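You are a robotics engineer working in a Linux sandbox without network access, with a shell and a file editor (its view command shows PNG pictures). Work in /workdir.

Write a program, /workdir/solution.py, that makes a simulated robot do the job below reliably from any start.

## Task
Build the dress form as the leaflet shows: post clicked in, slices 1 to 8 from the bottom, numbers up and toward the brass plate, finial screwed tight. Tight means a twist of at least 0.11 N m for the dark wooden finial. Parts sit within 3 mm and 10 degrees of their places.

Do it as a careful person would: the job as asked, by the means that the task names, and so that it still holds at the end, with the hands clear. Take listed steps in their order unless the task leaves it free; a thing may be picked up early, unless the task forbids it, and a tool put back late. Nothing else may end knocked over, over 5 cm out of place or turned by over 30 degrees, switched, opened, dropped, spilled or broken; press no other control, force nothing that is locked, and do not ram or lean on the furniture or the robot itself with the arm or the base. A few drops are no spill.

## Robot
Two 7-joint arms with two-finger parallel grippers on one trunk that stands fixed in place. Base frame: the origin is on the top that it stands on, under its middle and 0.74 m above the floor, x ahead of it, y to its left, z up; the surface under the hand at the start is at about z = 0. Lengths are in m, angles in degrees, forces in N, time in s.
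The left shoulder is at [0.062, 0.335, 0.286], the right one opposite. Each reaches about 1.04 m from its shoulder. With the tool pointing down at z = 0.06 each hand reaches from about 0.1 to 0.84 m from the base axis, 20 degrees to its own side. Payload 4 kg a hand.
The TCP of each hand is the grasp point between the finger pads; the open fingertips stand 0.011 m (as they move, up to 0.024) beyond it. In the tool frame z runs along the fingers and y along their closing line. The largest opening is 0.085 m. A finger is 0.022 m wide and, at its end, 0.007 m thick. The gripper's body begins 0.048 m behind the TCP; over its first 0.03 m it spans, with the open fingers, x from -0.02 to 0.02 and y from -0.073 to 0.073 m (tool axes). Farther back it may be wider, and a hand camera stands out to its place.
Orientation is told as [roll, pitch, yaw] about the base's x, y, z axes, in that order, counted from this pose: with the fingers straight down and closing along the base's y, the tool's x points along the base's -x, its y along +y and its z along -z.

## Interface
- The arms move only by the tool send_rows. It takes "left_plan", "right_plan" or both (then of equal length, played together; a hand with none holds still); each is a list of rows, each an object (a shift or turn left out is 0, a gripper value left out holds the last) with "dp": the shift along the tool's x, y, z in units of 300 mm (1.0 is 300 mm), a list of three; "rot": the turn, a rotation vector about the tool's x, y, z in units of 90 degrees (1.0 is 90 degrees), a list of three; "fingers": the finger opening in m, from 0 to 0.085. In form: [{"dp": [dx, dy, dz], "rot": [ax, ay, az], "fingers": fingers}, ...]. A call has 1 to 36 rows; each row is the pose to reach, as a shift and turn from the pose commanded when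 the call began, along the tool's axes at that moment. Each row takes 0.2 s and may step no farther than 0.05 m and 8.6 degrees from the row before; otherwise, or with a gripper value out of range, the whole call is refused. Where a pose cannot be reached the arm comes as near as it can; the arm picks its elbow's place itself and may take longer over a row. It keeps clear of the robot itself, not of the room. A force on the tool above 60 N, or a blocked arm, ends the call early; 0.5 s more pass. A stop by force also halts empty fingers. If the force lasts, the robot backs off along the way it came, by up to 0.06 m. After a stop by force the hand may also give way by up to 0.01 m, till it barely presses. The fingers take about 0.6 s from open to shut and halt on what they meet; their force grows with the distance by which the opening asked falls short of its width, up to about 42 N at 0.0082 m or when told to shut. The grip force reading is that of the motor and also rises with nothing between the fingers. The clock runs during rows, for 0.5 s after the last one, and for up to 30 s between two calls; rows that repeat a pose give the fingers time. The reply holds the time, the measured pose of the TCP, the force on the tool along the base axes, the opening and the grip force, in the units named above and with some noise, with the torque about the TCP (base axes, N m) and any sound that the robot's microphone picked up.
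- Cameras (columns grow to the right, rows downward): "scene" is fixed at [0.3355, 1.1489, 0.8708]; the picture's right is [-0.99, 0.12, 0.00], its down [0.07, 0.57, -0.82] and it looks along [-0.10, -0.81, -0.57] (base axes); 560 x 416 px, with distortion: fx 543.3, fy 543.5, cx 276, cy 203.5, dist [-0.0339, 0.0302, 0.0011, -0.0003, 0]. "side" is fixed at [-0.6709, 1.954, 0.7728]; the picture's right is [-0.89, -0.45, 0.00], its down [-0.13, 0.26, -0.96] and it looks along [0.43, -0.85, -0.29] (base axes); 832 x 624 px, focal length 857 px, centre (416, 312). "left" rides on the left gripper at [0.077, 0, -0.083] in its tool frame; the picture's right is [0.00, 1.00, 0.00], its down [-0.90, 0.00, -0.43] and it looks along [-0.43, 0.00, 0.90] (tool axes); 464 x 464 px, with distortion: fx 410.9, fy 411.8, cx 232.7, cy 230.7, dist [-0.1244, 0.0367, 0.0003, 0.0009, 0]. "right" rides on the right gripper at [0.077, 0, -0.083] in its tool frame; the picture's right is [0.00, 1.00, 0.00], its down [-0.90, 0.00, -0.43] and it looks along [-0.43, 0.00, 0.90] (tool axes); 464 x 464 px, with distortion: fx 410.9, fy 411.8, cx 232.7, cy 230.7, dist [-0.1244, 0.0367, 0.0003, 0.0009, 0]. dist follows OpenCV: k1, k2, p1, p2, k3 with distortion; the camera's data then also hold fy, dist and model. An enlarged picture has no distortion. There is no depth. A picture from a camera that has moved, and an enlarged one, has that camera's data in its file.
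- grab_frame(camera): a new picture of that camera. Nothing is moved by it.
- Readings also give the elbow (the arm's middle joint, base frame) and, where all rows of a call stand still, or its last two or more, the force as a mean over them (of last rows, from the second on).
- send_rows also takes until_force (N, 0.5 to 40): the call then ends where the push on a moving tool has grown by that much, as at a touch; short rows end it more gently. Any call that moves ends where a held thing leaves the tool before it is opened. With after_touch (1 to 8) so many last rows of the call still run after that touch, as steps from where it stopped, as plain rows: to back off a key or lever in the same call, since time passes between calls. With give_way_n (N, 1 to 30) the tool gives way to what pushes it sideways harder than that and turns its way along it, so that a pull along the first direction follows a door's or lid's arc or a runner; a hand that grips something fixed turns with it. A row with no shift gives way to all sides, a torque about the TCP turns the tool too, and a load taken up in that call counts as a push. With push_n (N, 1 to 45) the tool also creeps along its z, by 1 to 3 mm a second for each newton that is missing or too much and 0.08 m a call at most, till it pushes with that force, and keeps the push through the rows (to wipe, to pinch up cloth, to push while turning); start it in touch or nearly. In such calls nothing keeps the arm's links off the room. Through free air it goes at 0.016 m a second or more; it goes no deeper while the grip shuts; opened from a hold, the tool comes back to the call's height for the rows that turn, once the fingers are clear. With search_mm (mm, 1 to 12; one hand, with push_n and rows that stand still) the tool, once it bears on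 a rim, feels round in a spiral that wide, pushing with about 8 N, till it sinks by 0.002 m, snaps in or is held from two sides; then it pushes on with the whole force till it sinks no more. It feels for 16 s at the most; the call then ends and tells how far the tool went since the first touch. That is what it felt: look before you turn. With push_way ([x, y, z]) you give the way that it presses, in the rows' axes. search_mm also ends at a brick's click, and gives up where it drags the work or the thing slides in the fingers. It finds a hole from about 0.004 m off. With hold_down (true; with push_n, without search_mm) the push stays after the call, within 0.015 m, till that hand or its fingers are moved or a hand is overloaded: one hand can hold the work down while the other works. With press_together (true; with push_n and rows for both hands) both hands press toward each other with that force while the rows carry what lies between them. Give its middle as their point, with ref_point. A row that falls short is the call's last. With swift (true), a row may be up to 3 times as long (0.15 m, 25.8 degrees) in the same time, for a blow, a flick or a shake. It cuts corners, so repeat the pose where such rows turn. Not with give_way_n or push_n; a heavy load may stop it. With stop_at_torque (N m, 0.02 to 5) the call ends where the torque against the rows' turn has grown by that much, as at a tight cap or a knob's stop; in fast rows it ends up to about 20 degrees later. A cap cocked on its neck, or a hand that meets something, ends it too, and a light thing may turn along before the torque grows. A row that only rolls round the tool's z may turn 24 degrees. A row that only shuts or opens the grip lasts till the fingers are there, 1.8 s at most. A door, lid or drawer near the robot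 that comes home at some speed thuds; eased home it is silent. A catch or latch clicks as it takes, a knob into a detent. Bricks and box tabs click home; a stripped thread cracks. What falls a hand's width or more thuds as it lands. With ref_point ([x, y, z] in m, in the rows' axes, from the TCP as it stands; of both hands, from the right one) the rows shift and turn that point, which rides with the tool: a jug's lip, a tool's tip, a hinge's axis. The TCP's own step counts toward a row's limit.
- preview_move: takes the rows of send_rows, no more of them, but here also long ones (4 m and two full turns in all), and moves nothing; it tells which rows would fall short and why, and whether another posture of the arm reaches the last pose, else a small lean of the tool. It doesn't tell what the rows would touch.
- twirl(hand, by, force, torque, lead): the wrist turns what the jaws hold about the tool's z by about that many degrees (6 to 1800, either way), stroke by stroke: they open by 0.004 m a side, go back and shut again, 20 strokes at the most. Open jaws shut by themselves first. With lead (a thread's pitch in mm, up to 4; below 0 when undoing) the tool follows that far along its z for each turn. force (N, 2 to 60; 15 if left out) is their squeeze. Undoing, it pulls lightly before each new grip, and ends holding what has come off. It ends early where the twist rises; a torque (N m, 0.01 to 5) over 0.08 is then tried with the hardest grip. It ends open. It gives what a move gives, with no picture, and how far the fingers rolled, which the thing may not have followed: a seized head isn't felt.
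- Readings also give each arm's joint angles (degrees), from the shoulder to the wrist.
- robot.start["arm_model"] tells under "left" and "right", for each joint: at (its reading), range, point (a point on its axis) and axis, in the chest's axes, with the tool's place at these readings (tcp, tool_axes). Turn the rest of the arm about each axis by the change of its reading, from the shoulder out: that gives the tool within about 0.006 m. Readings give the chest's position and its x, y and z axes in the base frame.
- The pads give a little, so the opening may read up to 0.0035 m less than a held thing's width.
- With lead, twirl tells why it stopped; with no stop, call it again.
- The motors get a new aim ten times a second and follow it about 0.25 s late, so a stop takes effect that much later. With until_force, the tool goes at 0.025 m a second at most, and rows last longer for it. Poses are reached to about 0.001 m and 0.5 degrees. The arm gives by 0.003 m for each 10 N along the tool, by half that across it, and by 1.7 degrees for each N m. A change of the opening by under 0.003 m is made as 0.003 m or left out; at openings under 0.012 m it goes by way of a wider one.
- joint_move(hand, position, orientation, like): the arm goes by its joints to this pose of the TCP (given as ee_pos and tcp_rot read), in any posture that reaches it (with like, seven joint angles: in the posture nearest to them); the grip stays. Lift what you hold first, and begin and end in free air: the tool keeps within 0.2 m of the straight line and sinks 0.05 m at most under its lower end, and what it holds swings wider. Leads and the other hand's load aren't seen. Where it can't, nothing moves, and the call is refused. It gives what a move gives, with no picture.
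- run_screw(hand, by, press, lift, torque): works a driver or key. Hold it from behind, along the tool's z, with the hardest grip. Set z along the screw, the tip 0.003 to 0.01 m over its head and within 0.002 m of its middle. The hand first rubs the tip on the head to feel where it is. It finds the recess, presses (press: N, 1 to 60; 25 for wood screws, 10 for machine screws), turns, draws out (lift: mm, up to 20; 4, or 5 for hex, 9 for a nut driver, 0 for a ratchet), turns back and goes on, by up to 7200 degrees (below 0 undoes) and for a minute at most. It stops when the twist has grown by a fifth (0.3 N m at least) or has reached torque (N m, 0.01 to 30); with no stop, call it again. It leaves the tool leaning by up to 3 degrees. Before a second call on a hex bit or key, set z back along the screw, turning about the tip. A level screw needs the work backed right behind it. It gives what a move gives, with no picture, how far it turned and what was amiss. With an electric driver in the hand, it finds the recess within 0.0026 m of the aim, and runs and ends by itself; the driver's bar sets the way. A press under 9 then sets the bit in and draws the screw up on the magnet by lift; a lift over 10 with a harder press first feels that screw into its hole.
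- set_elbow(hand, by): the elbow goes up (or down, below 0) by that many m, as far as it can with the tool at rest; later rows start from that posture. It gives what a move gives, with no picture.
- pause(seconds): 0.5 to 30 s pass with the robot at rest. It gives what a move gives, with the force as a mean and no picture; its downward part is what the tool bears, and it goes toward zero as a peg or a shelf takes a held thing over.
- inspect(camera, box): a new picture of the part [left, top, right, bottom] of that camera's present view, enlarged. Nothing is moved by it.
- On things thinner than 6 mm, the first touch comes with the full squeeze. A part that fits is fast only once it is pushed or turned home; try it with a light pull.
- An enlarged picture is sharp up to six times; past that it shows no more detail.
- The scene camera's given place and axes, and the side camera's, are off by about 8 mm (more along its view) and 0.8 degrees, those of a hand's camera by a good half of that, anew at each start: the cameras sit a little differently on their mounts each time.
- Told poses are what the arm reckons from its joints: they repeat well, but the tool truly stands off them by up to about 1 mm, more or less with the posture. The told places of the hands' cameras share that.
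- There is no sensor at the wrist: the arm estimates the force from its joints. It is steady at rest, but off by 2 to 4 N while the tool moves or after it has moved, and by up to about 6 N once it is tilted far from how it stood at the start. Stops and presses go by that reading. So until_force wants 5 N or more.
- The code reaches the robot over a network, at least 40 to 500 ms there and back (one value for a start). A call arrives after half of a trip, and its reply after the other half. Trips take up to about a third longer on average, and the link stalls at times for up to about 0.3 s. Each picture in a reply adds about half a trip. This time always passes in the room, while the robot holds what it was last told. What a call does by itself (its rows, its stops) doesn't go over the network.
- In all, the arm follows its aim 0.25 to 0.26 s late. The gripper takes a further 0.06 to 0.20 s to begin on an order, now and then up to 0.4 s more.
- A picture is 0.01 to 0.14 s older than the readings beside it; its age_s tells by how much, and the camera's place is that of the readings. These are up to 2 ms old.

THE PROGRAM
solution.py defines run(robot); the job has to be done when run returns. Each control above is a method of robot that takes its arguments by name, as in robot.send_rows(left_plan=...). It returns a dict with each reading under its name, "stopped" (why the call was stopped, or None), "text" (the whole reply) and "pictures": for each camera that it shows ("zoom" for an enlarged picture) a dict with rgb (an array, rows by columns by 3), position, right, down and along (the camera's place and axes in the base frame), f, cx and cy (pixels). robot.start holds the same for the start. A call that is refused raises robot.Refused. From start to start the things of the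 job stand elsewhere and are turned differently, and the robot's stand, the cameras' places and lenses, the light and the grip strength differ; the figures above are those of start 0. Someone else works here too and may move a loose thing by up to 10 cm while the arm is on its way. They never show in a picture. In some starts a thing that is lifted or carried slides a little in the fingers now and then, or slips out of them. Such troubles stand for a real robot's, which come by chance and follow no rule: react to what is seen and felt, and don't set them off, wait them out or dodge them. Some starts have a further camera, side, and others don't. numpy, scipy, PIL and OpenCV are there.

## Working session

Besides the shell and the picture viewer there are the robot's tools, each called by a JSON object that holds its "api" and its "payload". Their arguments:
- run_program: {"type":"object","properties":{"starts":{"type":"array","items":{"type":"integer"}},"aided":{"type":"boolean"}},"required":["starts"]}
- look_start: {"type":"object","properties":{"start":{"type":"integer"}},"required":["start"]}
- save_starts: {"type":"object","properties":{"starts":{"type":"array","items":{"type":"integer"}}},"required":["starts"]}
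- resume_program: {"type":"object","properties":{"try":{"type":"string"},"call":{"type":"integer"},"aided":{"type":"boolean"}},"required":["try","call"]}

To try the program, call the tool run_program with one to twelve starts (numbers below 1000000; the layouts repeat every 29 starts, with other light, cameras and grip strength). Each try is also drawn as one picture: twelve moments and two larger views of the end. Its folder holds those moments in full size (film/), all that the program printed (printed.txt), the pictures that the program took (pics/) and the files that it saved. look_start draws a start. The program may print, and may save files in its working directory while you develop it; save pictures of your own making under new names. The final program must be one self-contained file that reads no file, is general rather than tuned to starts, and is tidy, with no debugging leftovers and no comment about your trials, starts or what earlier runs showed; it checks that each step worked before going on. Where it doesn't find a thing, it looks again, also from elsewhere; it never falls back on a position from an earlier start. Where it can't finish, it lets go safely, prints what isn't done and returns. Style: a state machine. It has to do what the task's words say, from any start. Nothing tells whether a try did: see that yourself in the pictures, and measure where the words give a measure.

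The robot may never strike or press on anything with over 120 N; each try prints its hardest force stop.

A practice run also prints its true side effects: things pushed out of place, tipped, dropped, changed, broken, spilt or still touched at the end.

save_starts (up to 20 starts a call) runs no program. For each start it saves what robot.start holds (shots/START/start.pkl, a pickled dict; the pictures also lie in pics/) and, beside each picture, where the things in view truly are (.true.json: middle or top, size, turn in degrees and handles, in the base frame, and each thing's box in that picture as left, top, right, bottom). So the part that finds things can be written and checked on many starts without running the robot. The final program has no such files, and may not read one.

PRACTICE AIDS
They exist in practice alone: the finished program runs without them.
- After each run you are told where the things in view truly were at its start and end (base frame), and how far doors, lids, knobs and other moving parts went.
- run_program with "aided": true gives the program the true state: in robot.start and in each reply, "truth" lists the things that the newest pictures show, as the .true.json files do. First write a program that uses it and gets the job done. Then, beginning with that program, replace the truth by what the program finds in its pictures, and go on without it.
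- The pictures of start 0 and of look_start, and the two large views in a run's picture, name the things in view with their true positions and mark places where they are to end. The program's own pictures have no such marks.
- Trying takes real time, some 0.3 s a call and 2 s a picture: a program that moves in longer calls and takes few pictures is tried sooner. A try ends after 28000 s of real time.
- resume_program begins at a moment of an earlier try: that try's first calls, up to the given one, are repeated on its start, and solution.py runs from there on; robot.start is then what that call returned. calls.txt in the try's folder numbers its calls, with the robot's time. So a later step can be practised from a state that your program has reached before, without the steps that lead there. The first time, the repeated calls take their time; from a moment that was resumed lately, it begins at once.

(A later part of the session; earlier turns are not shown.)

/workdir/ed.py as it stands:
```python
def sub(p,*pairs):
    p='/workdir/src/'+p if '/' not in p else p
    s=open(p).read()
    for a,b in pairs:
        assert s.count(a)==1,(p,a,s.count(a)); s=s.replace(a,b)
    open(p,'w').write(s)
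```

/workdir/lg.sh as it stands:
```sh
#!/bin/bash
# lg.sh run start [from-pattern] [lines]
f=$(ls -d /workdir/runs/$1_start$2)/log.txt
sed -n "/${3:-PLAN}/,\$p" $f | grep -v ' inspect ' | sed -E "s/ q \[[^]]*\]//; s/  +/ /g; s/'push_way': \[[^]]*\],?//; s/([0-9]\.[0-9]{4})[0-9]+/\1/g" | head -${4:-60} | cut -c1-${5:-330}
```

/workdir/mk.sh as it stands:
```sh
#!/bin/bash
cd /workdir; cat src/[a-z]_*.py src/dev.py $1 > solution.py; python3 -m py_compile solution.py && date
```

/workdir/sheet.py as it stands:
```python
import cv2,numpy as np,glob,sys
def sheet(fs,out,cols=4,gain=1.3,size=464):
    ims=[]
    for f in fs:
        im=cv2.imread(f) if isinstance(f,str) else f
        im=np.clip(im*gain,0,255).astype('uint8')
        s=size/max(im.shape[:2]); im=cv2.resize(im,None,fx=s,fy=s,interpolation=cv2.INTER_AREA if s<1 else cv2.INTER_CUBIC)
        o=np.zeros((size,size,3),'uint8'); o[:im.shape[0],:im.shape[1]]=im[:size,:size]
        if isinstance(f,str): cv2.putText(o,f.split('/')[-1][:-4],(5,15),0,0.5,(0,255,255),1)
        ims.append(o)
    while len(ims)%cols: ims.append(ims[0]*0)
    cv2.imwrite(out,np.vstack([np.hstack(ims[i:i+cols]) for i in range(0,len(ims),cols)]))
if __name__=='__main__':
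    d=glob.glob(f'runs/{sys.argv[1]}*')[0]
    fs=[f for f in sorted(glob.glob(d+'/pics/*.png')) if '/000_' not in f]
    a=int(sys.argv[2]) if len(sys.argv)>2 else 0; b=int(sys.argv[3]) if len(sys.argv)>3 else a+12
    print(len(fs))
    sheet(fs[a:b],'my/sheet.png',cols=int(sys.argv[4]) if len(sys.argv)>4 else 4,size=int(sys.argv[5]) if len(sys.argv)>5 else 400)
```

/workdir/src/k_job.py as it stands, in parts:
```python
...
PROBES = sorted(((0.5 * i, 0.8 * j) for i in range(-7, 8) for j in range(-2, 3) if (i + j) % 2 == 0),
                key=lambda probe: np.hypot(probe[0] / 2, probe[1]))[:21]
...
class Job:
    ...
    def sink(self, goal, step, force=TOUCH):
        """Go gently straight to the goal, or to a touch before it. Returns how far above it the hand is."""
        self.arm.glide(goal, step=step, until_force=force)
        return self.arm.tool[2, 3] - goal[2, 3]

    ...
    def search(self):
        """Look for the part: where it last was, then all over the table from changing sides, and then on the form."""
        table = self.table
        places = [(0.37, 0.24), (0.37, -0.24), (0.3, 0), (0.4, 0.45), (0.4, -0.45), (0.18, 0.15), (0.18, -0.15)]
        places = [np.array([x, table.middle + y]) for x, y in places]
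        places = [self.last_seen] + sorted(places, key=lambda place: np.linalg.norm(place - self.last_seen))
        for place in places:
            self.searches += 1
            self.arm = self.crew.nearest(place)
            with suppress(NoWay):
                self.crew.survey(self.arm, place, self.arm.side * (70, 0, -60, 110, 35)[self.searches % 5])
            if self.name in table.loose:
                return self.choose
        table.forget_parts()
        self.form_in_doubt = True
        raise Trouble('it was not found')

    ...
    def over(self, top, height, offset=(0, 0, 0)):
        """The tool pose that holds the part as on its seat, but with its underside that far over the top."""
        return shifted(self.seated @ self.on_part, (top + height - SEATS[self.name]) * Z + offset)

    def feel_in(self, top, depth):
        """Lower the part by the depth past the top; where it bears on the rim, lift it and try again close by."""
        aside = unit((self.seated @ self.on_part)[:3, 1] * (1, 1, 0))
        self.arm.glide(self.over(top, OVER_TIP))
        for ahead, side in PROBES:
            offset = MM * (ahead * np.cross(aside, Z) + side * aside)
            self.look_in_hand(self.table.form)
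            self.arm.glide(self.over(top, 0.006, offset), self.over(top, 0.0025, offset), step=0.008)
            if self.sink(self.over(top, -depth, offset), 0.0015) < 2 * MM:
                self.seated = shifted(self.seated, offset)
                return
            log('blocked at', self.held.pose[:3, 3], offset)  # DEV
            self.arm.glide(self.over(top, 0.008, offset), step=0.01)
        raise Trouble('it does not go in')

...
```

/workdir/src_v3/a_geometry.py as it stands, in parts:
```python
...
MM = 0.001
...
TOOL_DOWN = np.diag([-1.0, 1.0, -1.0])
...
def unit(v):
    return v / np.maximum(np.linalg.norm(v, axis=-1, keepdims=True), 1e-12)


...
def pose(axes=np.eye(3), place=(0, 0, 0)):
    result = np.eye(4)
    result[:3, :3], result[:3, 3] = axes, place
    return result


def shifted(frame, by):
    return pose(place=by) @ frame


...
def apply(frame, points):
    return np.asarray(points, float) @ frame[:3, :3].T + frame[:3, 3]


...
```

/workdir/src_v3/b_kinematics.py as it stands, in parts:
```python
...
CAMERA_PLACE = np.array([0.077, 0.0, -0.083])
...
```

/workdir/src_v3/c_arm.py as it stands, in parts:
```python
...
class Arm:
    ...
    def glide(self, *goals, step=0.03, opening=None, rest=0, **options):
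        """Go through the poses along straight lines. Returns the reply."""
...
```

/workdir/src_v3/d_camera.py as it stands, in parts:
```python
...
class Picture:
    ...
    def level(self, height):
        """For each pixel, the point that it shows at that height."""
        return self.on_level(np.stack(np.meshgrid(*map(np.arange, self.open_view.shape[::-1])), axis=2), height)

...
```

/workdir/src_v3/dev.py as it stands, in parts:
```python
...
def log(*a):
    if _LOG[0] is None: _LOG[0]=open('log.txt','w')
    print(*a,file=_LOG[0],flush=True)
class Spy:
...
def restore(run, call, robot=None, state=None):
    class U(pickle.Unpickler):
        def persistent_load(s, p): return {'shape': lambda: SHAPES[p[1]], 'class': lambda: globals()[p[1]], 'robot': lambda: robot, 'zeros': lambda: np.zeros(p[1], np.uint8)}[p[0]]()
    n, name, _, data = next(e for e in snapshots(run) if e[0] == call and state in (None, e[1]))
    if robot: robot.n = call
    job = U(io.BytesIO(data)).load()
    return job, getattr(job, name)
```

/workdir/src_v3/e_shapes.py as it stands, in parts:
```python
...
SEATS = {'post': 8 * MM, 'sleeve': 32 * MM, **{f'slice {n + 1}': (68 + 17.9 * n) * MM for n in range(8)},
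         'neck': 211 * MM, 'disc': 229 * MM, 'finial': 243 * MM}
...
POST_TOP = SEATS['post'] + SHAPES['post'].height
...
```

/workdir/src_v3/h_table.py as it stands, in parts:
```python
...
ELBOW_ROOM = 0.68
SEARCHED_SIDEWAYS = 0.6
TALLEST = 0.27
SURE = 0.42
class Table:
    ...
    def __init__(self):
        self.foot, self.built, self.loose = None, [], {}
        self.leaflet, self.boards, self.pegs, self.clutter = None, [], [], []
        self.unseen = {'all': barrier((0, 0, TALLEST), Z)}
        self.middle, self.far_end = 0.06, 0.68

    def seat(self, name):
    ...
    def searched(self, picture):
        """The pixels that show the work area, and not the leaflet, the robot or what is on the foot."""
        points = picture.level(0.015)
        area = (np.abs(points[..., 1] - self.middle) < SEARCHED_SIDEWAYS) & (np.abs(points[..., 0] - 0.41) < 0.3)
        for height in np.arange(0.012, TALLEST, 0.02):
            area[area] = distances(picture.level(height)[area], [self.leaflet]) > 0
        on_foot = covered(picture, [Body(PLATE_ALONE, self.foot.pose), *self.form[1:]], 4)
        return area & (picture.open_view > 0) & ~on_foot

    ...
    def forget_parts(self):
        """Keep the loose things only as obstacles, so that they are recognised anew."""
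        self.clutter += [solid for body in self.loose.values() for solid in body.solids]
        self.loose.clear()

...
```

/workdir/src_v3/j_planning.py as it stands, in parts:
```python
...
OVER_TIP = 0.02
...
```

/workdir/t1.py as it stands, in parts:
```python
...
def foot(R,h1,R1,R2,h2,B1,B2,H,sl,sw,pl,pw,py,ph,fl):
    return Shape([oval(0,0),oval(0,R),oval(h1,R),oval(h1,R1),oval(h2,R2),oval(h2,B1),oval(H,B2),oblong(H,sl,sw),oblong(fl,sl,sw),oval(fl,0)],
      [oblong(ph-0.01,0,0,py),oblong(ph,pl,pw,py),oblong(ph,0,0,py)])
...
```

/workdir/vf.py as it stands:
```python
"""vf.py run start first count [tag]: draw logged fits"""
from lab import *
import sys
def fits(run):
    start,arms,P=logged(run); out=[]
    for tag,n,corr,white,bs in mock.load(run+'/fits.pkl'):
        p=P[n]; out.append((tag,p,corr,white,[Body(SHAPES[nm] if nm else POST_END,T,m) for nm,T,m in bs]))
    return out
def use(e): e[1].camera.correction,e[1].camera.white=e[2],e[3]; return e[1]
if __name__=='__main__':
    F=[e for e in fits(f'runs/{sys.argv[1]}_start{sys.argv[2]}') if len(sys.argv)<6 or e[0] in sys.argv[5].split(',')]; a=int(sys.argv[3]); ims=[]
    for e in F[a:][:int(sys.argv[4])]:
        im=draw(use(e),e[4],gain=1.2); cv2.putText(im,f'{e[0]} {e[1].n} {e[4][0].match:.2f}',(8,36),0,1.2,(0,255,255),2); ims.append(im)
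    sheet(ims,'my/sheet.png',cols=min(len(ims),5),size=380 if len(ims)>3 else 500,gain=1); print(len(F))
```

```bash
cd /workdir && python3 vf.py 048 229 10 4 top; sed -n '735,770p' runs/048_start229/log.txt | cut -c1-200
```

```text
14
in hand 0.79 [-0.6712  1.224   0.5185] [ 0.8214 -0.1741  1.9901]
STATE carry finial 495
   496 joint r 918.4 [0.4234, -0.2007, 0.2149] [-26.3, 40.3, -90.1] F [1.3, -2.0, -0.1] w 0.0276 45.8 q [-34, 48, -50, 89, -6, 78, 89] dq 0 
   497 joint r 922.7 [0.3577, -0.0129, 0.3318] [-49.8, -0.7, -138.3] F [1.8, -2.6, 0.7] w 0.0272 44.4 q [-6, 32, -38, 86, -29, 81, 19] dq 0 
   498 joint r 927.0 [0.3282, -0.0981, 0.3238] [-1.7, -49.8, 121.8] F [2.2, -1.9, 0.4] w 0.0272 44.5 q [1, 16, -2, 105, -43, 86, -49] dq 3 
   499 inspect r [128, 214, 330, 416] pic 158
in hand 0.82 [0.5918 0.1117 1.9281] [-1.7676 -0.4545 -0.1772]
   500 inspect r [163, 37, 307, 182] pic 159
top 0.68 [-3.8262 -0.1475  0.    ] -0.0
STATE thread finial 500
   501 send_ r 929.7 [0.3245, -0.0987, 0.2948] [1.1, -49.5, 119.7] F [1.8, -3.2, 0.8] w 0.0272 44.6 q [4, 18, 0, 108, -43, 83, -46]  
   502 inspect r [129, 211, 329, 410] pic 160
in hand 0.83 [-0.3303  0.1099 -0.2631] [ 0.1329  0.1455 -0.1681]
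   503 send_ r 931.3 [0.3249, -0.0994, 0.277] [1.1, -49.4, 119.7] F [0.8, -2.3, -0.4] w 0.0272 44.4 q [4, 20, 0, 109, -43, 81, -44]  
   504 send_ r 932.9 [0.3252, -0.0989, 0.2761] [1.0, -49.4, 119.8] F [0.3, -2.7, -0.5] w 0.0272 44.5 q [4, 20, 0, 109, -43, 80, -44] {'until_force': 7.0} ["stopped in row 4 (right hand): the force on 
blocked at [ 0.313  -0.0813  0.2478] [-0.  0.  0.]
   505 send_ r 933.8 [0.3245, -0.0988, 0.2826] [1.1, -49.5, 119.8] F [0.7, -2.8, -0.6] w 0.0272 44.3 q [4, 19, 0, 109, -43, 81, -45]  
   506 inspect r [129, 212, 329, 412] pic 161
in hand 0.81 [ 0.2997 -0.3764  0.2673] [ 0.2365 -0.631  -1.0155]
   507 send_ r 935.2 [0.325, -0.1001, 0.2773] [1.1, -49.1, 119.6] F [1.2, -2.0, 0.2] w 0.0272 44.7 q [4, 20, 0, 109, -43, 81, -45]  
   508 send_ r 936.6 [0.3256, -0.1003, 0.2721] [1.2, -49.1, 119.5] F [2.7, -4.5, 2.6] w 0.0272 44.8 q [4, 20, 0, 109, -43, 80, -44] {'until_force': 7.0} 
   509 send_ r 937.5 [0.3256, -0.1003, 0.2721] [1.2, -49.1, 119.6] F [2.5, -4.6, 4.9] w 0.0272 44.7 q [4, 20, 0, 109, -43, 80, -44] {'until_force': 7.0} 
STATE leave finial 509
   510 send_ r 938.6 [0.3247, -0.0996, 0.271] [1.2, -49.1, 119.5] F [1.4, -3.4, 1.5] w 0.0376 0.1 q [4, 20, 0, 110, -43, 80, -44]  
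   511 send_ r 941.0 [0.352, -0.1449, 0.3166] [1.2, -49.1, 119.5] F [1.7, -1.2, -0.5] w 0.0376 0.1 q [0, 19, 2, 101, -39, 91, -46]  
   512 inspect r [161, 158, 299, 296] pic 162
SEATED finial 0.79 0.79 [ 0.6437 -0.844   0.1464] [-0.0961  0.4326  0.7677]
STATE tick_off finial 512
STATE choose finial 512
STATE screw_on finial 512
   513 send_ r 942.4 [0.352, -0.1449, 0.3165] [1.2, -49.1, 119.5] F [1.6, -1.2, -0.5] w 0.0448 0.1 q [0, 19, 2, 101, -39, 91, -46]  
   514 joint r 944.3 [0.4336, -0.1554, 0.3536] [-14.2, -15.2, 149.4] F [0.2, -0.8, -0.9] w 0.0448 0.1 q [14, 13, 6, 86, -22, 83, -37] dq 1 
   515 joint r 946.5 [0.314, -0.081, 0.3456] [0.0, 0.3, -149.4] F [-0.4, -0.4, 0.4] w 0.0448 0.0 q [38, 6, -6, 92, 0, 80, -14] dq 7 
   516 inspect r [156, 151, 301, 296] pic 163
SEATED finial 0.79 0.79 [ 2.8691 -1.5612  1.2119] [ 0.875  -1.7835 -0.5817]
   517 send_ r 950.3 [0.3172, -0.0822, 0.2764] [0.0, 0.0, -149.6] F [-1.8, -0.7, -0.1] w 0.0448 0.1 q [42, 8, -1, 102, 0, 68, -13] {'until_force': 7.0} 
```

View /workdir/my/sheet.png

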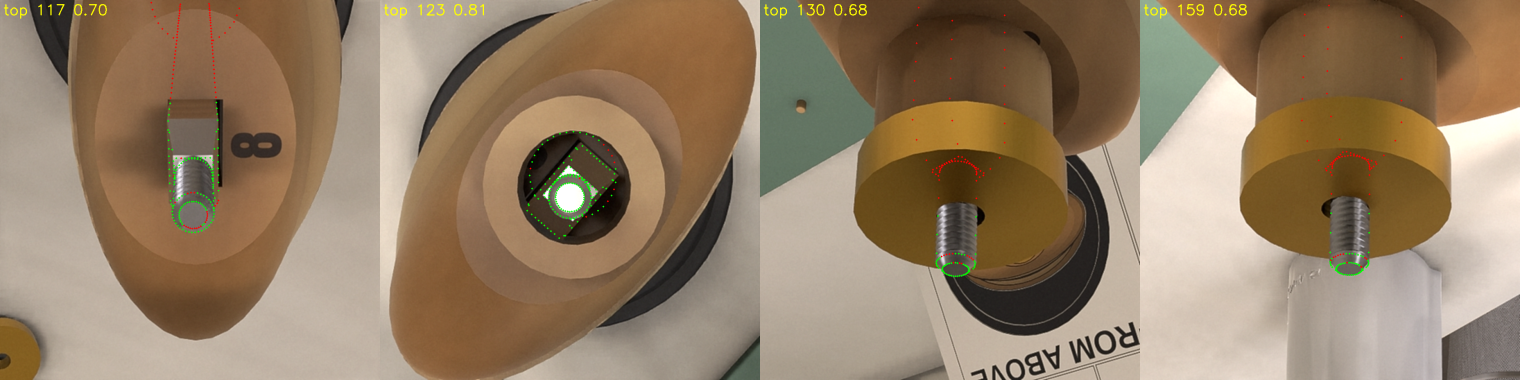

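```bash
cd /workdir && cat > x_flip.py <<'E'

def run(robot):
    robot = Spy(robot)
    job, st = restore('048_start229', 174, robot, 'approach')
    job.crew.left.link.readings = robot.start
    for arm in job.crew.arms:
        arm.aim, arm.parked, arm.trail = arm.tool, False, []
    del job.table.loose['slice 3']
    job.last_seen = np.array([0.48, 0.38])
    job.rests, job.drags, job.troubles['slice 3'] = 1, 3, 4
    job.run(job.choose)
E
./mk.sh x_flip.py
```

```text
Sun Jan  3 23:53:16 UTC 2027
```

{"api": "resume_program", "payload": {"try": "047_start229", "call": 307}}

```text
start 229: the program ran to its end; ended at 1519 s after 595 calls; force stops 0; side effects: none; picture: runs/049_start229/film.png
truly, at the start (base frame, m): dress form foot middle [0.316, -0.081, 0.014], turned -179.0 degrees; long dark sleeve middle [0.473, 0.262, 0.026], turned -19.0 degrees; dress form slice middle [0.253, -0.413, 0.017], turned 143.0 degrees; dress form slice middle [0.361, 0.207, 0.017], turned 90.0 degrees; dress form slice middle [0.241, 0.057, 0.017], turned 32.0 degrees; dress form slice middle [0.361, -0.242, 0.017], turned -100.0 degrees; dress form slice middle [0.265, 0.167, 0.017], turned 15.0 degrees; dress form slice middle [0.39, -0.358, 0.017], turned -67.0 degrees; dress form slice middle [0.411, 0.06, 0.017], turned 115.0 degrees; dress form slice middle [0.27, -0.243, 0.017], turned -84.0 degrees; short pale neck middle [0.487, -0.406, 0.017], turned -41.0 degrees; brass neck disc middle [0.462, -0.162, 0.008], turned 70.0 degrees; flat metal post middle [0.451, 0.205, 0.132], turned -90.0 degrees; dark wooden finial middle [0.477, -0.292, 0.022], turned -55.0 degrees; dress form leaflet middle [0.615, -0.106, 0.133], turned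 -91.0 degrees; finial board middle [0.358, -0.305, 0.009], turned -90.0 degrees
truly, at the end (base frame, m): dress form foot middle [0.316, -0.081, 0.014], turned -179.0 degrees; long dark sleeve middle [0.315, -0.081, 0.05], turned -40.0 degrees; dress form slice middle [0.315, -0.082, 0.077], turned -179.0 degrees; dress form slice middle [0.316, -0.082, 0.095], turned -180.0 degrees; dress form slice middle [0.288, 0.562, 0.009], turned 144.0 degrees; dress form slice middle [0.359, -0.243, 0.017], turned -100.0 degrees; dress form slice middle [0.264, 0.169, 0.017], turned 14.0 degrees; dress form slice middle [0.389, -0.358, 0.017], turned -67.0 degrees; dress form slice middle [0.409, 0.061, 0.017], turned 114.0 degrees; dress form slice middle [0.269, -0.243, 0.017], turned -84.0 degrees; short pale neck middle [0.485, -0.407, 0.017], turned -41.0 degrees; brass neck disc middle [0.462, -0.162, 0.008], turned 70.0 degrees; flat metal post middle [0.316, -0.081, 0.128], turned 0.0 degrees; dark wooden finial middle [0.477, -0.292, 0.022], turned 12.0 degrees
slice 3: the right arm was stopped on its way: stopped (right hand): the held thing left the tool; the commanded pose is now the measured one
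slice 3: it was not found
slice 3: it was not found
slice 3: it was not found
slice 3: it was not found
slice 3: it was not found
slice 3: it was not found
slice 3: it was not found
slice 3: it was not found
slice 3: it was not found
slice 3: it was not found
Not done: slice 3, slice 4, slice 5, slice 6, slice 7, slice 8, neck, disc, finial, tightening the finial
```

```bash
cd /workdir && ./lg.sh 049 229 "PLAN slice 3" 30 260; grep -n "joint r" runs/049_start229/log.txt | head -12 | cut -c1-260; ls runs/049_start229/pics | head -30 | tr '\n' ' '
```

```text
PLAN slice 3 right lean 130 cost 184 rest [0.4737 0.3751 0.0346] [-8.1303 1. -3.8909] 0.068
STATE approach slice 3 181
 182 send_ r 627.9 [0.3396, -0.4602, 0.6601] [0.3, 55.0, -179.7] F [-1.2, 1.3, -4.0] w 0.068 0.0 
 183 joint l 631.7 [0.3399, 0.3998, 0.6595] [0.2, 54.9, -180.0] F [1.3, 2.3, -0.5] w 0.0612 0.0 dq 2 
 184 joint r 634.8 [0.5712, -0.3625, 0.543] [35.3, 14.6, -121.4] F [-1.2, -0.6, -1.8] w 0.068 0.0 dq 5 
 185 joint r 637.2 [0.6245, -0.0478, 0.3722] [33.1, -14.5, -72.5] F [-2.0, -0.5, -1.6] w 0.068 0.2 dq 2 
 186 joint r 640.1 [0.5487, 0.3573, 0.2765] [37.0, -49.8, -12.7] F [-1.8, -1.2, -5.0] w 0.068 0.0 dq 2 
 187 joint r 641.5 [0.4481, 0.3605, 0.0857] [-0.1, -50.5, 29.8] F [-0.7, 1.0, -2.1] w 0.068 0.0 dq 1 
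look 0.77 [-0.3949 1.524 0. ] [0. 0. 0.5128] tilt 180
STATE take slice 3 188
 189 send_ r 643.0 [0.4584, 0.3689, 0.0578] [-0.2, -50.0, 30.4] F [-1.5, -0.8, -3.5] w 0.068 0.0 
 190 send_ r 645.6 [0.4728, 0.3773, 0.0213] [-0.1, -50.0, 30.4] F [-1.0, -0.8, -4.5] w 0.068 0.1 {'until_force': 7.0} 
 191 send_ r 646.9 [0.4733, 0.377, 0.0226] [-0.3, -50.1, 30.5] F [-0.5, -1.5, -2.9] w 0.0507 47.1 
 192 send_ r 648.7 [0.4727, 0.3772, 0.0918] [-0.1, -49.9, 30.4] F [0.2, -0.2, -3.5] w 0.0507 46.5 
STATE put_down slice 3 192
 193 joint r 651.0 [0.3447, 0.4755, 0.105] [39.1, -32.7, 10.5] F [-0.1, -0.7, -4.1] w 0.0503 46.5 dq 2 
 194 joint r 654.2 [0.3624, 0.462, 0.1233] [51.3, 14.9, -30.0] F [-0.6, -2.0, -2.9] w 0.038 0.1 dq 25 ['stopped (right hand): the held thing left the tool; the commanded pose is now the measured one']
TROUBLE slice 3 the right arm was stopped on its way: stopped (right hand): the held thing left the tool; the commanded pose is now the measured one
STATE recover slice 3 194
 195 send_ r 655.5 [0.362, 0.4624, 0.1223] [51.3, 14.9, -30.0] F [-0.7, -2.0, -3.2] w 0.0612 0.1 
STATE choose slice 3 195
STATE search slice 3 195
 196 joint r 658.3 [0.5219, 0.2983, 0.5041] [64.0, 34.9, -53.7] F [1.1, -1.6, -3.5] w 0.0612 0.1 dq 2 
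 197 joint r 660.7 [0.613, -0.0802, 0.583] [43.8, 40.3, -101.7] F [-1.7, 0.6, -4.1] w 0.0612 0.2 dq 3 
 198 joint r 663.2 [0.4483, -0.3327, 0.6164] [17.4, 42.8, -144.3] F [-1.1, 0.6, -2.6] w 0.0612 0.1 dq 0 
 199 joint r 665.8 [0.3397, -0.4599, 0.6601] [-0.3, 55.1, 179.8] F [-1.4, 0.7, -4.2] w 0.0612 0.0 dq 1 
 200 joint l 667.8 [0.3282, 0.4614, 0.437] [0.1, 25.7, -180.0] F [0.0, 0.7, -0.7] w 0.0612 0.0 dq 2 
 202 joint l 670.3 [0.3708, 0.3863, 0.4375] [-0.1, 25.7, 150.0] F [0.3, 0.7, -0.4] w 0.0612 0.0 dq 0 
 204 joint l 673.7 [0.3528, 0.1892, 0.4378] [0.0, 25.4, 120.0] F [0.1, 0.0, -1.4] w 0.0612 0.1 dq 1 
 206 joint l 678.8 [0.1622, 0.0993, 0.4378] [0.1, 25.5, 120.1] F [-0.2, 0.4, -0.9] w 0.0612 0.2 dq 2 
3:   175 joint r 616.5 [0.3396, -0.4602, 0.6601] [0.3, 55.0, -179.7] F [-1.2, 1.4, -4.0] w 0.068 0.0 q [-30, -23, 18, 80, -32, 82, 43] dq 1 
15:   184 joint r 634.8 [0.5712, -0.3625, 0.543] [35.3, 14.6, -121.4] F [-1.2, -0.6, -1.8] w 0.068 0.0 q [0, 3, 0, 72, 8, 68, 52] dq 5 
16:   185 joint r 637.2 [0.6245, -0.0478, 0.3722] [33.1, -14.5, -72.5] F [-2.0, -0.5, -1.6] w 0.068 0.2 q [35, 24, -3, 74, 29, 56, 63] dq 2 
17:   186 joint r 640.1 [0.5487, 0.3573, 0.2765] [37.0, -49.8, -12.7] F [-1.8, -1.2, -5.0] w 0.068 0.0 q [63, 49, 0, 64, 68, 29, 69] dq 2 
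18:   187 joint r 641.5 [0.4481, 0.3605, 0.0857] [-0.1, -50.5, 29.8] F [-0.7, 1.0, -2.1] w 0.068 0.0 q [72, 60, 1, 71, 78, 31, 72] dq 1 
27:   193 joint r 651.0 [0.3447, 0.4755, 0.105] [39.1, -32.7, 10.5] F [-0.1, -0.7, -4.1] w 0.0503 46.5 q [69, 60, -5, 65, 55, 8, 80] dq 2 
28:   194 joint r 654.2 [0.3624, 0.462, 0.1233] [51.3, 14.9, -30.0] F [-0.6, -2.0, -2.9] w 0.038 0.1 q [66, 58, -3, 70, 27, -2, 48] dq 25 ['stopped (right hand): the held thing left the tool; the commanded pose is now the measured one']
34:   196 joint r 658.3 [0.5219, 0.2983, 0.5041] [64.0, 34.9, -53.7] F [1.1, -1.6, -3.5] w 0.0612 0.1 q [53, 25, -2, 73, 16, 12, 35] dq 2 
35:   197 joint r 660.7 [0.613, -0.0802, 0.583] [43.8, 40.3, -101.7] F [-1.7, 0.6, -4.1] w 0.0612 0.2 q [28, 5, 3, 76, 3, 42, 34] dq 3 
36:   198 joint r 663.2 [0.4483, -0.3327, 0.6164] [17.4, 42.8, -144.3] F [-1.1, 0.6, -2.6] w 0.0612 0.1 q [7, -15, 12, 78, -9, 72, 34] dq 0 
37:   199 joint r 665.8 [0.3397, -0.4599, 0.6601] [-0.3, 55.1, 179.8] F [-1.4, 0.7, -4.2] w 0.0612 0.0 q [-30, -23, 18, 80, -32, 82, 43] dq 1 
47:   209 joint r 686.7 [0.2811, -0.1085, 0.4329] [0.1, 25.8, -119.9] F [-0.3, -0.5, -0.1] w 0.0612 0.0 q [0, -19, -20, 102, -23, 76, 42] dq 0 
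352_zoom.json 352_zoom.png 353_zoom.json 353_zoom.png 355_zoom.json 355_zoom.png 356_zoom.json 356_zoom.png 364_zoom.json 364_zoom.png 378_zoom.json 378_zoom.png 380_zoom.json 380_zoom.png 382_zoom.json 382_zoom.png 384_zoom.json 384_zoom.png 387_zoom.json 387_zoom.png 389_zoom.json 389_zoom.png 391_zoom.json 391_zoom.png 392_zoom.json 392_zoom.png 393_zoom.json 393_zoom.png 395_zoom.json 395_zoom.png 
```

View /workdir/runs/049_start229/film.png

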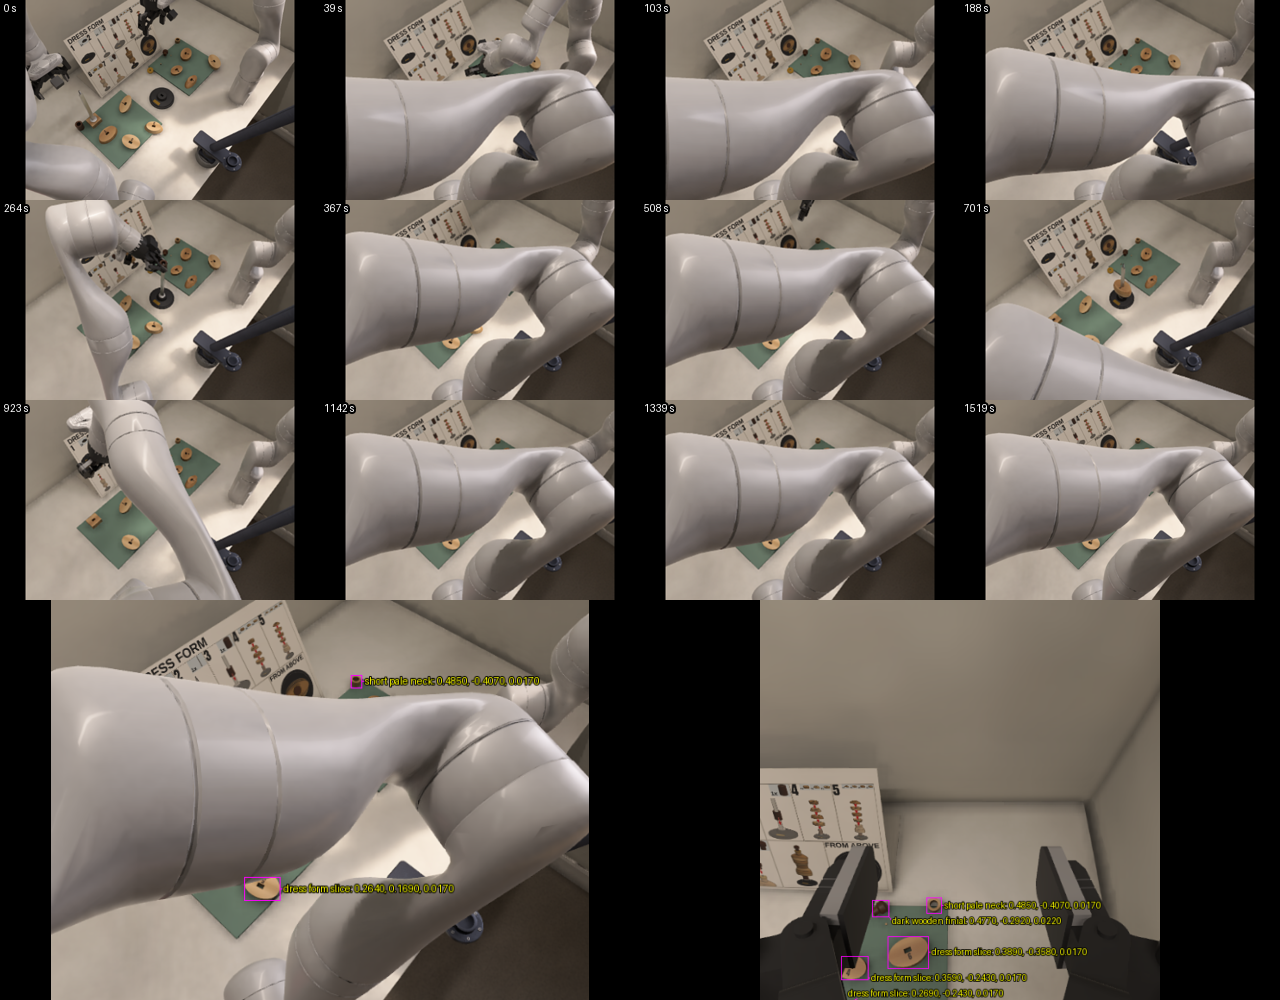

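```bash
cd /workdir && python3 - <<'E'
import glob,re
for f in sorted(glob.glob('runs/*/log.txt')):
    L=open(f).read().split('\n')
    for i,l in enumerate(L):
        m=re.match(r'PLAN (slice \d) (\w+) lean (-?\d+) cost (\d+) rest (\[.*?\])',l)
        if m and abs(int(m[3]))>75:
            out=[]
            for k in L[i+1:i+60]:
                if k.startswith('PLAN'): break
                if k.startswith(('look','put down','TROUBLE','in hand')): out.append(re.sub(r'\[.*\]','',k)[:70])
            print(f.split('/')[1],m[1],m[2],m[3],m[5],out)
E
ls runs/*/log.txt | wc -l
```

```text
018_start149 slice 7 right 135 [0.5122 0.2241 0.0355] ['look 0.84  tilt 180', 'in hand 0.87 ', 'put down 0.21  0.0094432193016933']
049_start229 slice 3 right 130 [0.4737 0.3751 0.0346] ['look 0.77  tilt 180', 'TROUBLE slice 3 the right arm was stopped on its way: stopped (right h', 'TROUBLE slice 3 it was not found']
81
```

```bash
cd /workdir && cat > t73.py <<'E'
from lab import *
import re
def vec(s): return np.array([float(x) for x in re.findall(r'-?\d+\.?\d*(?:e-?\d+)?',s)])
rows=[]
for f in sorted(glob.glob('runs/*/log.txt')):
    if int(f.split('/')[1][:3])<18: continue
    L=open(f).read().split('\n')
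    for i,l in enumerate(L):
        if l.startswith('STATE thread'):
            name=' '.join(l.split()[2:-1])
            mv=next(k for k in L[i::-1] if re.match(r'\s+\d+ (joint|send_)',k))
            p,r=[vec(x) for x in re.findall(r'\[.*?\]',mv)[:2]]
            tool=pose(Rotation.from_euler('xyz',r,degrees=True).as_matrix()@TOOL_DOWN,p)
            top=vec(re.findall(r'\[.*?\]',L[i-1])[0]); bl=[]; ok=True
            for k in L[i+1:]:
                if k.startswith('blocked'): bl.append([vec(x) for x in re.findall(r'\[.*?\]',k)])
                if k.startswith('TROUBLE'): ok=False if 'not go in' in k else None
                if k.startswith('STATE'): break
            if not bl or ok is None: rows.append((name,0)); continue
            ray=np.append(bl[0][0][:2],POST_TOP)-apply(tool,CAMERA_PLACE)
            aside=unit(tool[:3,1]*(1,1,0)); ahead=np.cross(aside,Z)
            slope=ray@ahead/ray[2]; dz=(bl[0][0][2]-POST_TOP)*1000
            rows.append((name,len(bl)))
            print(f.split('/')[1],name,'n',len(bl),'ok' if ok else 'FAIL','slope %.2f dz %.1f (med %.1f) pred %.1f'%(slope,dz,np.median([b[0][2] for b in bl])*1000-POST_TOP*1000,slope*dz),'topoff %.1f %.1f'%(top@ahead,top@aside),'went in at',PROBES[len(bl)] if ok else None)
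from collections import Counter
for n in SEATS: print(n,sorted(Counter(b for a,b in rows if a==n).items()))
E
python3 t73.py
```

```text
018_start146 slice 4 n 1 ok slope -1.39 dz -18.6 (med -18.6) pred 25.8 topoff -1.8 0.8 went in at (-1.0, 0.0)
018_start148 disc n 3 ok slope 0.31 dz -15.1 (med -15.1) pred -4.8 topoff -0.2 0.2 went in at (-0.5, -0.8)
018_start148 finial n 6 ok slope -1.75 dz 0.7 (med 1.0) pred -1.2 topoff 1.4 0.5 went in at (0.5, 0.8)
018_start149 slice 2 n 1 ok slope -1.25 dz -23.0 (med -23.0) pred 28.7 topoff 0.3 -0.3 went in at (-1.0, 0.0)
018_start149 finial n 6 ok slope -1.82 dz 1.1 (med 1.1) pred -2.0 topoff 1.0 -0.3 went in at (0.5, 0.8)
018_start151 disc n 1 ok slope -0.35 dz -14.8 (med -14.8) pred 5.1 topoff -0.0 -0.1 went in at (-1.0, 0.0)
018_start151 finial n 3 ok slope -1.61 dz 1.2 (med 1.2) pred -1.9 topoff 1.2 -0.0 went in at (-0.5, -0.8)
019_start154 finial n 7 ok slope -1.84 dz 0.6 (med 1.2) pred -1.1 topoff 1.0 -0.1 went in at (-2.0, 0.0)
019_start155 finial n 1 ok slope -0.54 dz 0.1 (med 0.1) pred -0.1 topoff 0.4 -0.4 went in at (-1.0, 0.0)
019_start159 finial n 1 ok slope -1.86 dz 0.6 (med 0.6) pred -1.1 topoff 0.6 0.9 went in at (-1.0, 0.0)
019_start160 finial n 1 ok slope -1.17 dz 0.4 (med 0.4) pred -0.5 topoff -0.2 -0.1 went in at (-1.0, 0.0)
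019_start161 slice 4 n 2 ok slope 0.48 dz -22.9 (med -22.0) pred -11.1 topoff -0.2 0.5 went in at (1.0, 0.0)
019_start161 finial n 1 ok slope -1.91 dz 0.2 (med 0.2) pred -0.4 topoff 1.3 0.2 went in at (-1.0, 0.0)
019_start162 disc n 1 ok slope 0.17 dz -14.7 (med -14.7) pred -2.5 topoff 0.1 0.9 went in at (-1.0, 0.0)
019_start163 disc n 1 ok slope -0.26 dz -15.2 (med -15.2) pred 4.0 topoff -1.1 -0.5 went in at (-1.0, 0.0)
019_start163 finial n 1 ok slope -1.76 dz 1.6 (med 1.6) pred -2.8 topoff 1.3 0.0 went in at (-1.0, 0.0)
025_start164 disc n 1 ok slope -0.09 dz -15.0 (med -15.0) pred 1.3 topoff -0.2 1.0 went in at (-1.0, 0.0)
025_start168 disc n 1 ok slope -0.24 dz -14.6 (med -14.6) pred 3.5 topoff 0.2 -0.1 went in at (-1.0, 0.0)
025_start169 finial n 7 ok slope -1.78 dz 1.2 (med 1.5) pred -2.1 topoff 2.1 0.3 went in at (-2.0, 0.0)
025_start170 finial n 7 ok slope -1.80 dz 1.7 (med 1.4) pred -3.1 topoff 1.2 -0.0 went in at (-2.0, 0.0)
025_start171 finial n 1 ok slope -1.38 dz 0.8 (med 0.8) pred -1.1 topoff 0.6 0.7 went in at (-1.0, 0.0)
025_start172 finial n 1 ok slope -1.35 dz 1.1 (med 1.1) pred -1.5 topoff 0.6 -0.3 went in at (-1.0, 0.0)
025_start173 disc n 2 ok slope 0.33 dz -14.6 (med -14.9) pred -4.9 topoff 0.2 0.1 went in at (1.0, 0.0)
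036_start190 finial n 1 ok slope -1.64 dz 1.2 (med 1.2) pred -2.0 topoff 1.2 -0.1 went in at (-1.0, 0.0)
037_start186 disc n 21 FAIL slope 0.34 dz -15.0 (med 2.4) pred -5.1 topoff -2.5 -2.5 went in at None
037_start187 disc n 2 ok slope -0.04 dz -14.9 (med -6.8) pred 0.6 topoff -1.3 0.8 went in at (1.0, 0.0)
037_start190 finial n 7 ok slope -1.34 dz 0.9 (med 1.1) pred -1.2 topoff 1.0 1.1 went in at (-2.0, 0.0)
038_start186 slice 6 n 1 ok slope -0.77 dz -22.5 (med -22.5) pred 17.3 topoff -1.5 2.0 went in at (-1.0, 0.0)
038_start186 disc n 2 ok slope 0.33 dz -15.0 (med -6.4) pred -5.0 topoff -0.6 -2.5 went in at (1.0, 0.0)
038_start186 finial n 7 ok slope -1.65 dz 1.4 (med 0.9) pred -2.3 topoff 4.4 0.8 went in at (-2.0, 0.0)
038_start190 finial n 1 ok slope -1.37 dz 2.0 (med 2.0) pred -2.7 topoff 1.3 -0.1 went in at (-1.0, 0.0)
048_start229 disc n 1 ok slope -0.02 dz -15.0 (med -15.0) pred 0.3 topoff -0.4 -0.2 went in at (-1.0, 0.0)
048_start229 finial n 21 FAIL slope -1.73 dz 2.3 (med 2.4) pred -4.0 topoff 4.4 0.8 went in at None
048_start229 finial n 1 ok slope -1.87 dz 1.6 (med 1.6) pred -3.0 topoff 1.8 3.4 went in at (-1.0, 0.0)
post []
sleeve [(0, 40)]
slice 1 [(0, 40)]
slice 2 [(0, 38), (1, 1)]
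slice 3 [(0, 38)]
slice 4 [(0, 36), (1, 1), (2, 1)]
slice 5 [(0, 38)]
slice 6 [(0, 37), (1, 1)]
slice 7 [(0, 38)]
slice 8 [(0, 38)]
neck [(0, 38)]
disc [(0, 28), (1, 6), (2, 3), (3, 1), (21, 1)]
finial [(0, 20), (1, 10), (3, 1), (6, 2), (7, 5), (21, 1)]
```

```bash
cd /workdir && python3 - <<'E'
from ed import sub
sub('k_job.py',
('''        """Lower the part by the depth past the top; where it bears on the rim, lift it and try again close by."""
        aside = unit((self.seated @ self.on_part)[:3, 1] * (1, 1, 0))
        self.arm.glide(self.over(top, OVER_TIP))
        for ahead, side in PROBES:
            offset = MM * (ahead * np.cross(aside, Z) + side * aside)
''','''        """Lower the part by the depth past the top; where it bears on the rim, lift it and try again close by.
        A rim that is felt higher than it was taken to be also lies nearer along the camera's line of sight."""
        aside = unit((self.seated @ self.on_part)[:3, 1] * (1, 1, 0))
        sight, rise = apply(self.arm.tool, CAMERA_PLACE) - np.append(self.seated[:2, 3], top), 0.0
        self.arm.glide(self.over(top, OVER_TIP))
        for ahead, side in PROBES[:1] + PROBES:
            offset = rise * sight / sight[2] + MM * (ahead * np.cross(aside, Z) + side * aside)
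'''),
('''            if self.sink(self.over(top, -depth, offset), 0.0015) < 2 * MM:
                self.seated = shifted(self.seated, offset)
                return
''','''            short = self.sink(self.over(top, -depth, offset), 0.0015)
            if short < min(0.6 * depth, 4 * MM):
                self.seated = shifted(self.seated, offset)
                return
            rise = 0.6 * np.clip(rise + short - depth, 0, 3 * MM)
'''),
('''        table.forget_parts()
        self.form_in_doubt = True
''','''        table.forget_parts()
        table.searched_area, self.form_in_doubt = WHOLE_TABLE, True
'''))
sub('h_table.py',
("SEARCHED_SIDEWAYS = 0.6\n","WORK_AREA, WHOLE_TABLE = (0.11, 0.71, 0.6), (0.0, 0.71, 0.72)  # From and to how far ahead, and how far to either side.\n"),
("        self.middle, self.far_end = 0.06, 0.68\n","        self.middle, self.far_end, self.searched_area = 0.06, 0.68, WORK_AREA\n"),
('''        """The pixels that show the work area, and not the leaflet, the robot or what is on the foot."""
        points = picture.level(0.015)
        area = (np.abs(points[..., 1] - self.middle) < SEARCHED_SIDEWAYS) & (np.abs(points[..., 0] - 0.41) < 0.3)
''','''        """The pixels that show the searched area, and not the leaflet, the robot or what is on the foot."""
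        points, (near, far, aside) = picture.level(0.015), self.searched_area
        area = (near < points[..., 0]) & (points[..., 0] < far) & (np.abs(points[..., 1] - self.middle) < aside)
'''))
E
sed -n '100,200p' runs/046_start221/calls.txt | awk '{printf "%s %s %s | ", $1,$2,substr($4,1,4)}'; python3 sh2.py 046_start221 135 190 s221.png
```

```text
100 267.9 insp | 101 269.0 send | 102 271.3 send | 103 272.3 send | 104 274.1 send | 105 274.2 insp | 106 277.0 join | 107 280.1 join | 108 283.1 join | 109 283.2 insp | 110 283.7 insp | 111 285.1 send | 112 285.2 insp | 113 286.8 send | 114 288.4 send | 115 289.2 send | 116 289.3 insp | 117 290.7 send | 118 293.3 send | 119 295.1 send | 120 297.5 send | 121 299.9 send | 122 302.4 send | 123 304.2 send | 124 305.8 send | 125 305.9 insp | 126 310.1 send | 127 313.0 join | 128 314.6 join | 129 316.5 join | 130 319.2 join | 131 321.8 join | 132 321.9 insp | 133 322.9 send | 134 325.1 send | 135 326.9 send | 136 328.8 send | 137 328.9 insp | 138 332.0 join | 139 332.1 insp | 140 332.3 insp | 141 333.9 send | 142 334.1 insp | 143 335.4 send | 144 340.4 send | 145 344.3 send | 146 344.4 insp | 147 345.4 send | 148 347.1 send | 149 347.2 insp | 150 348.1 send | 151 349.8 send | 152 349.9 insp | 153 350.9 send | 154 357.5 send | 155 359.5 join | 156 361.9 join | 157 362.0 insp | 158 363.1 send | 159 365.2 send | 160 366.2 send | 161 367.4 send | 162 367.5 insp | 163 370.8 join | 164 373.8 join | 165 376.2 join | 166 378.6 join | 167 382.5 join | 168 382.6 insp | 169 382.9 insp | 170 387.3 send | 171 390.9 join | 172 393.1 join | 173 395.3 join | 174 400.3 join | 175 405.2 join | 176 405.3 insp | 177 406.4 send | 178 408.8 send | 179 410.5 send | 180 412.5 send | 181 412.6 insp | 182 416.1 join | 183 416.2 insp | 184 416.4 insp |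 185 417.9 send | 186 418.0 insp | 187 419.4 send | 188 424.4 send | 189 432.2 send | 190 433.2 send | 191 434.4 send | 192 436.0 send | 193 436.1 insp | 194 437.8 send | 195 439.7 join | 196 442.9 join | 197 446.9 join | 198 450.4 join | 199 453.9 join | 200 454.0 insp | 13
```

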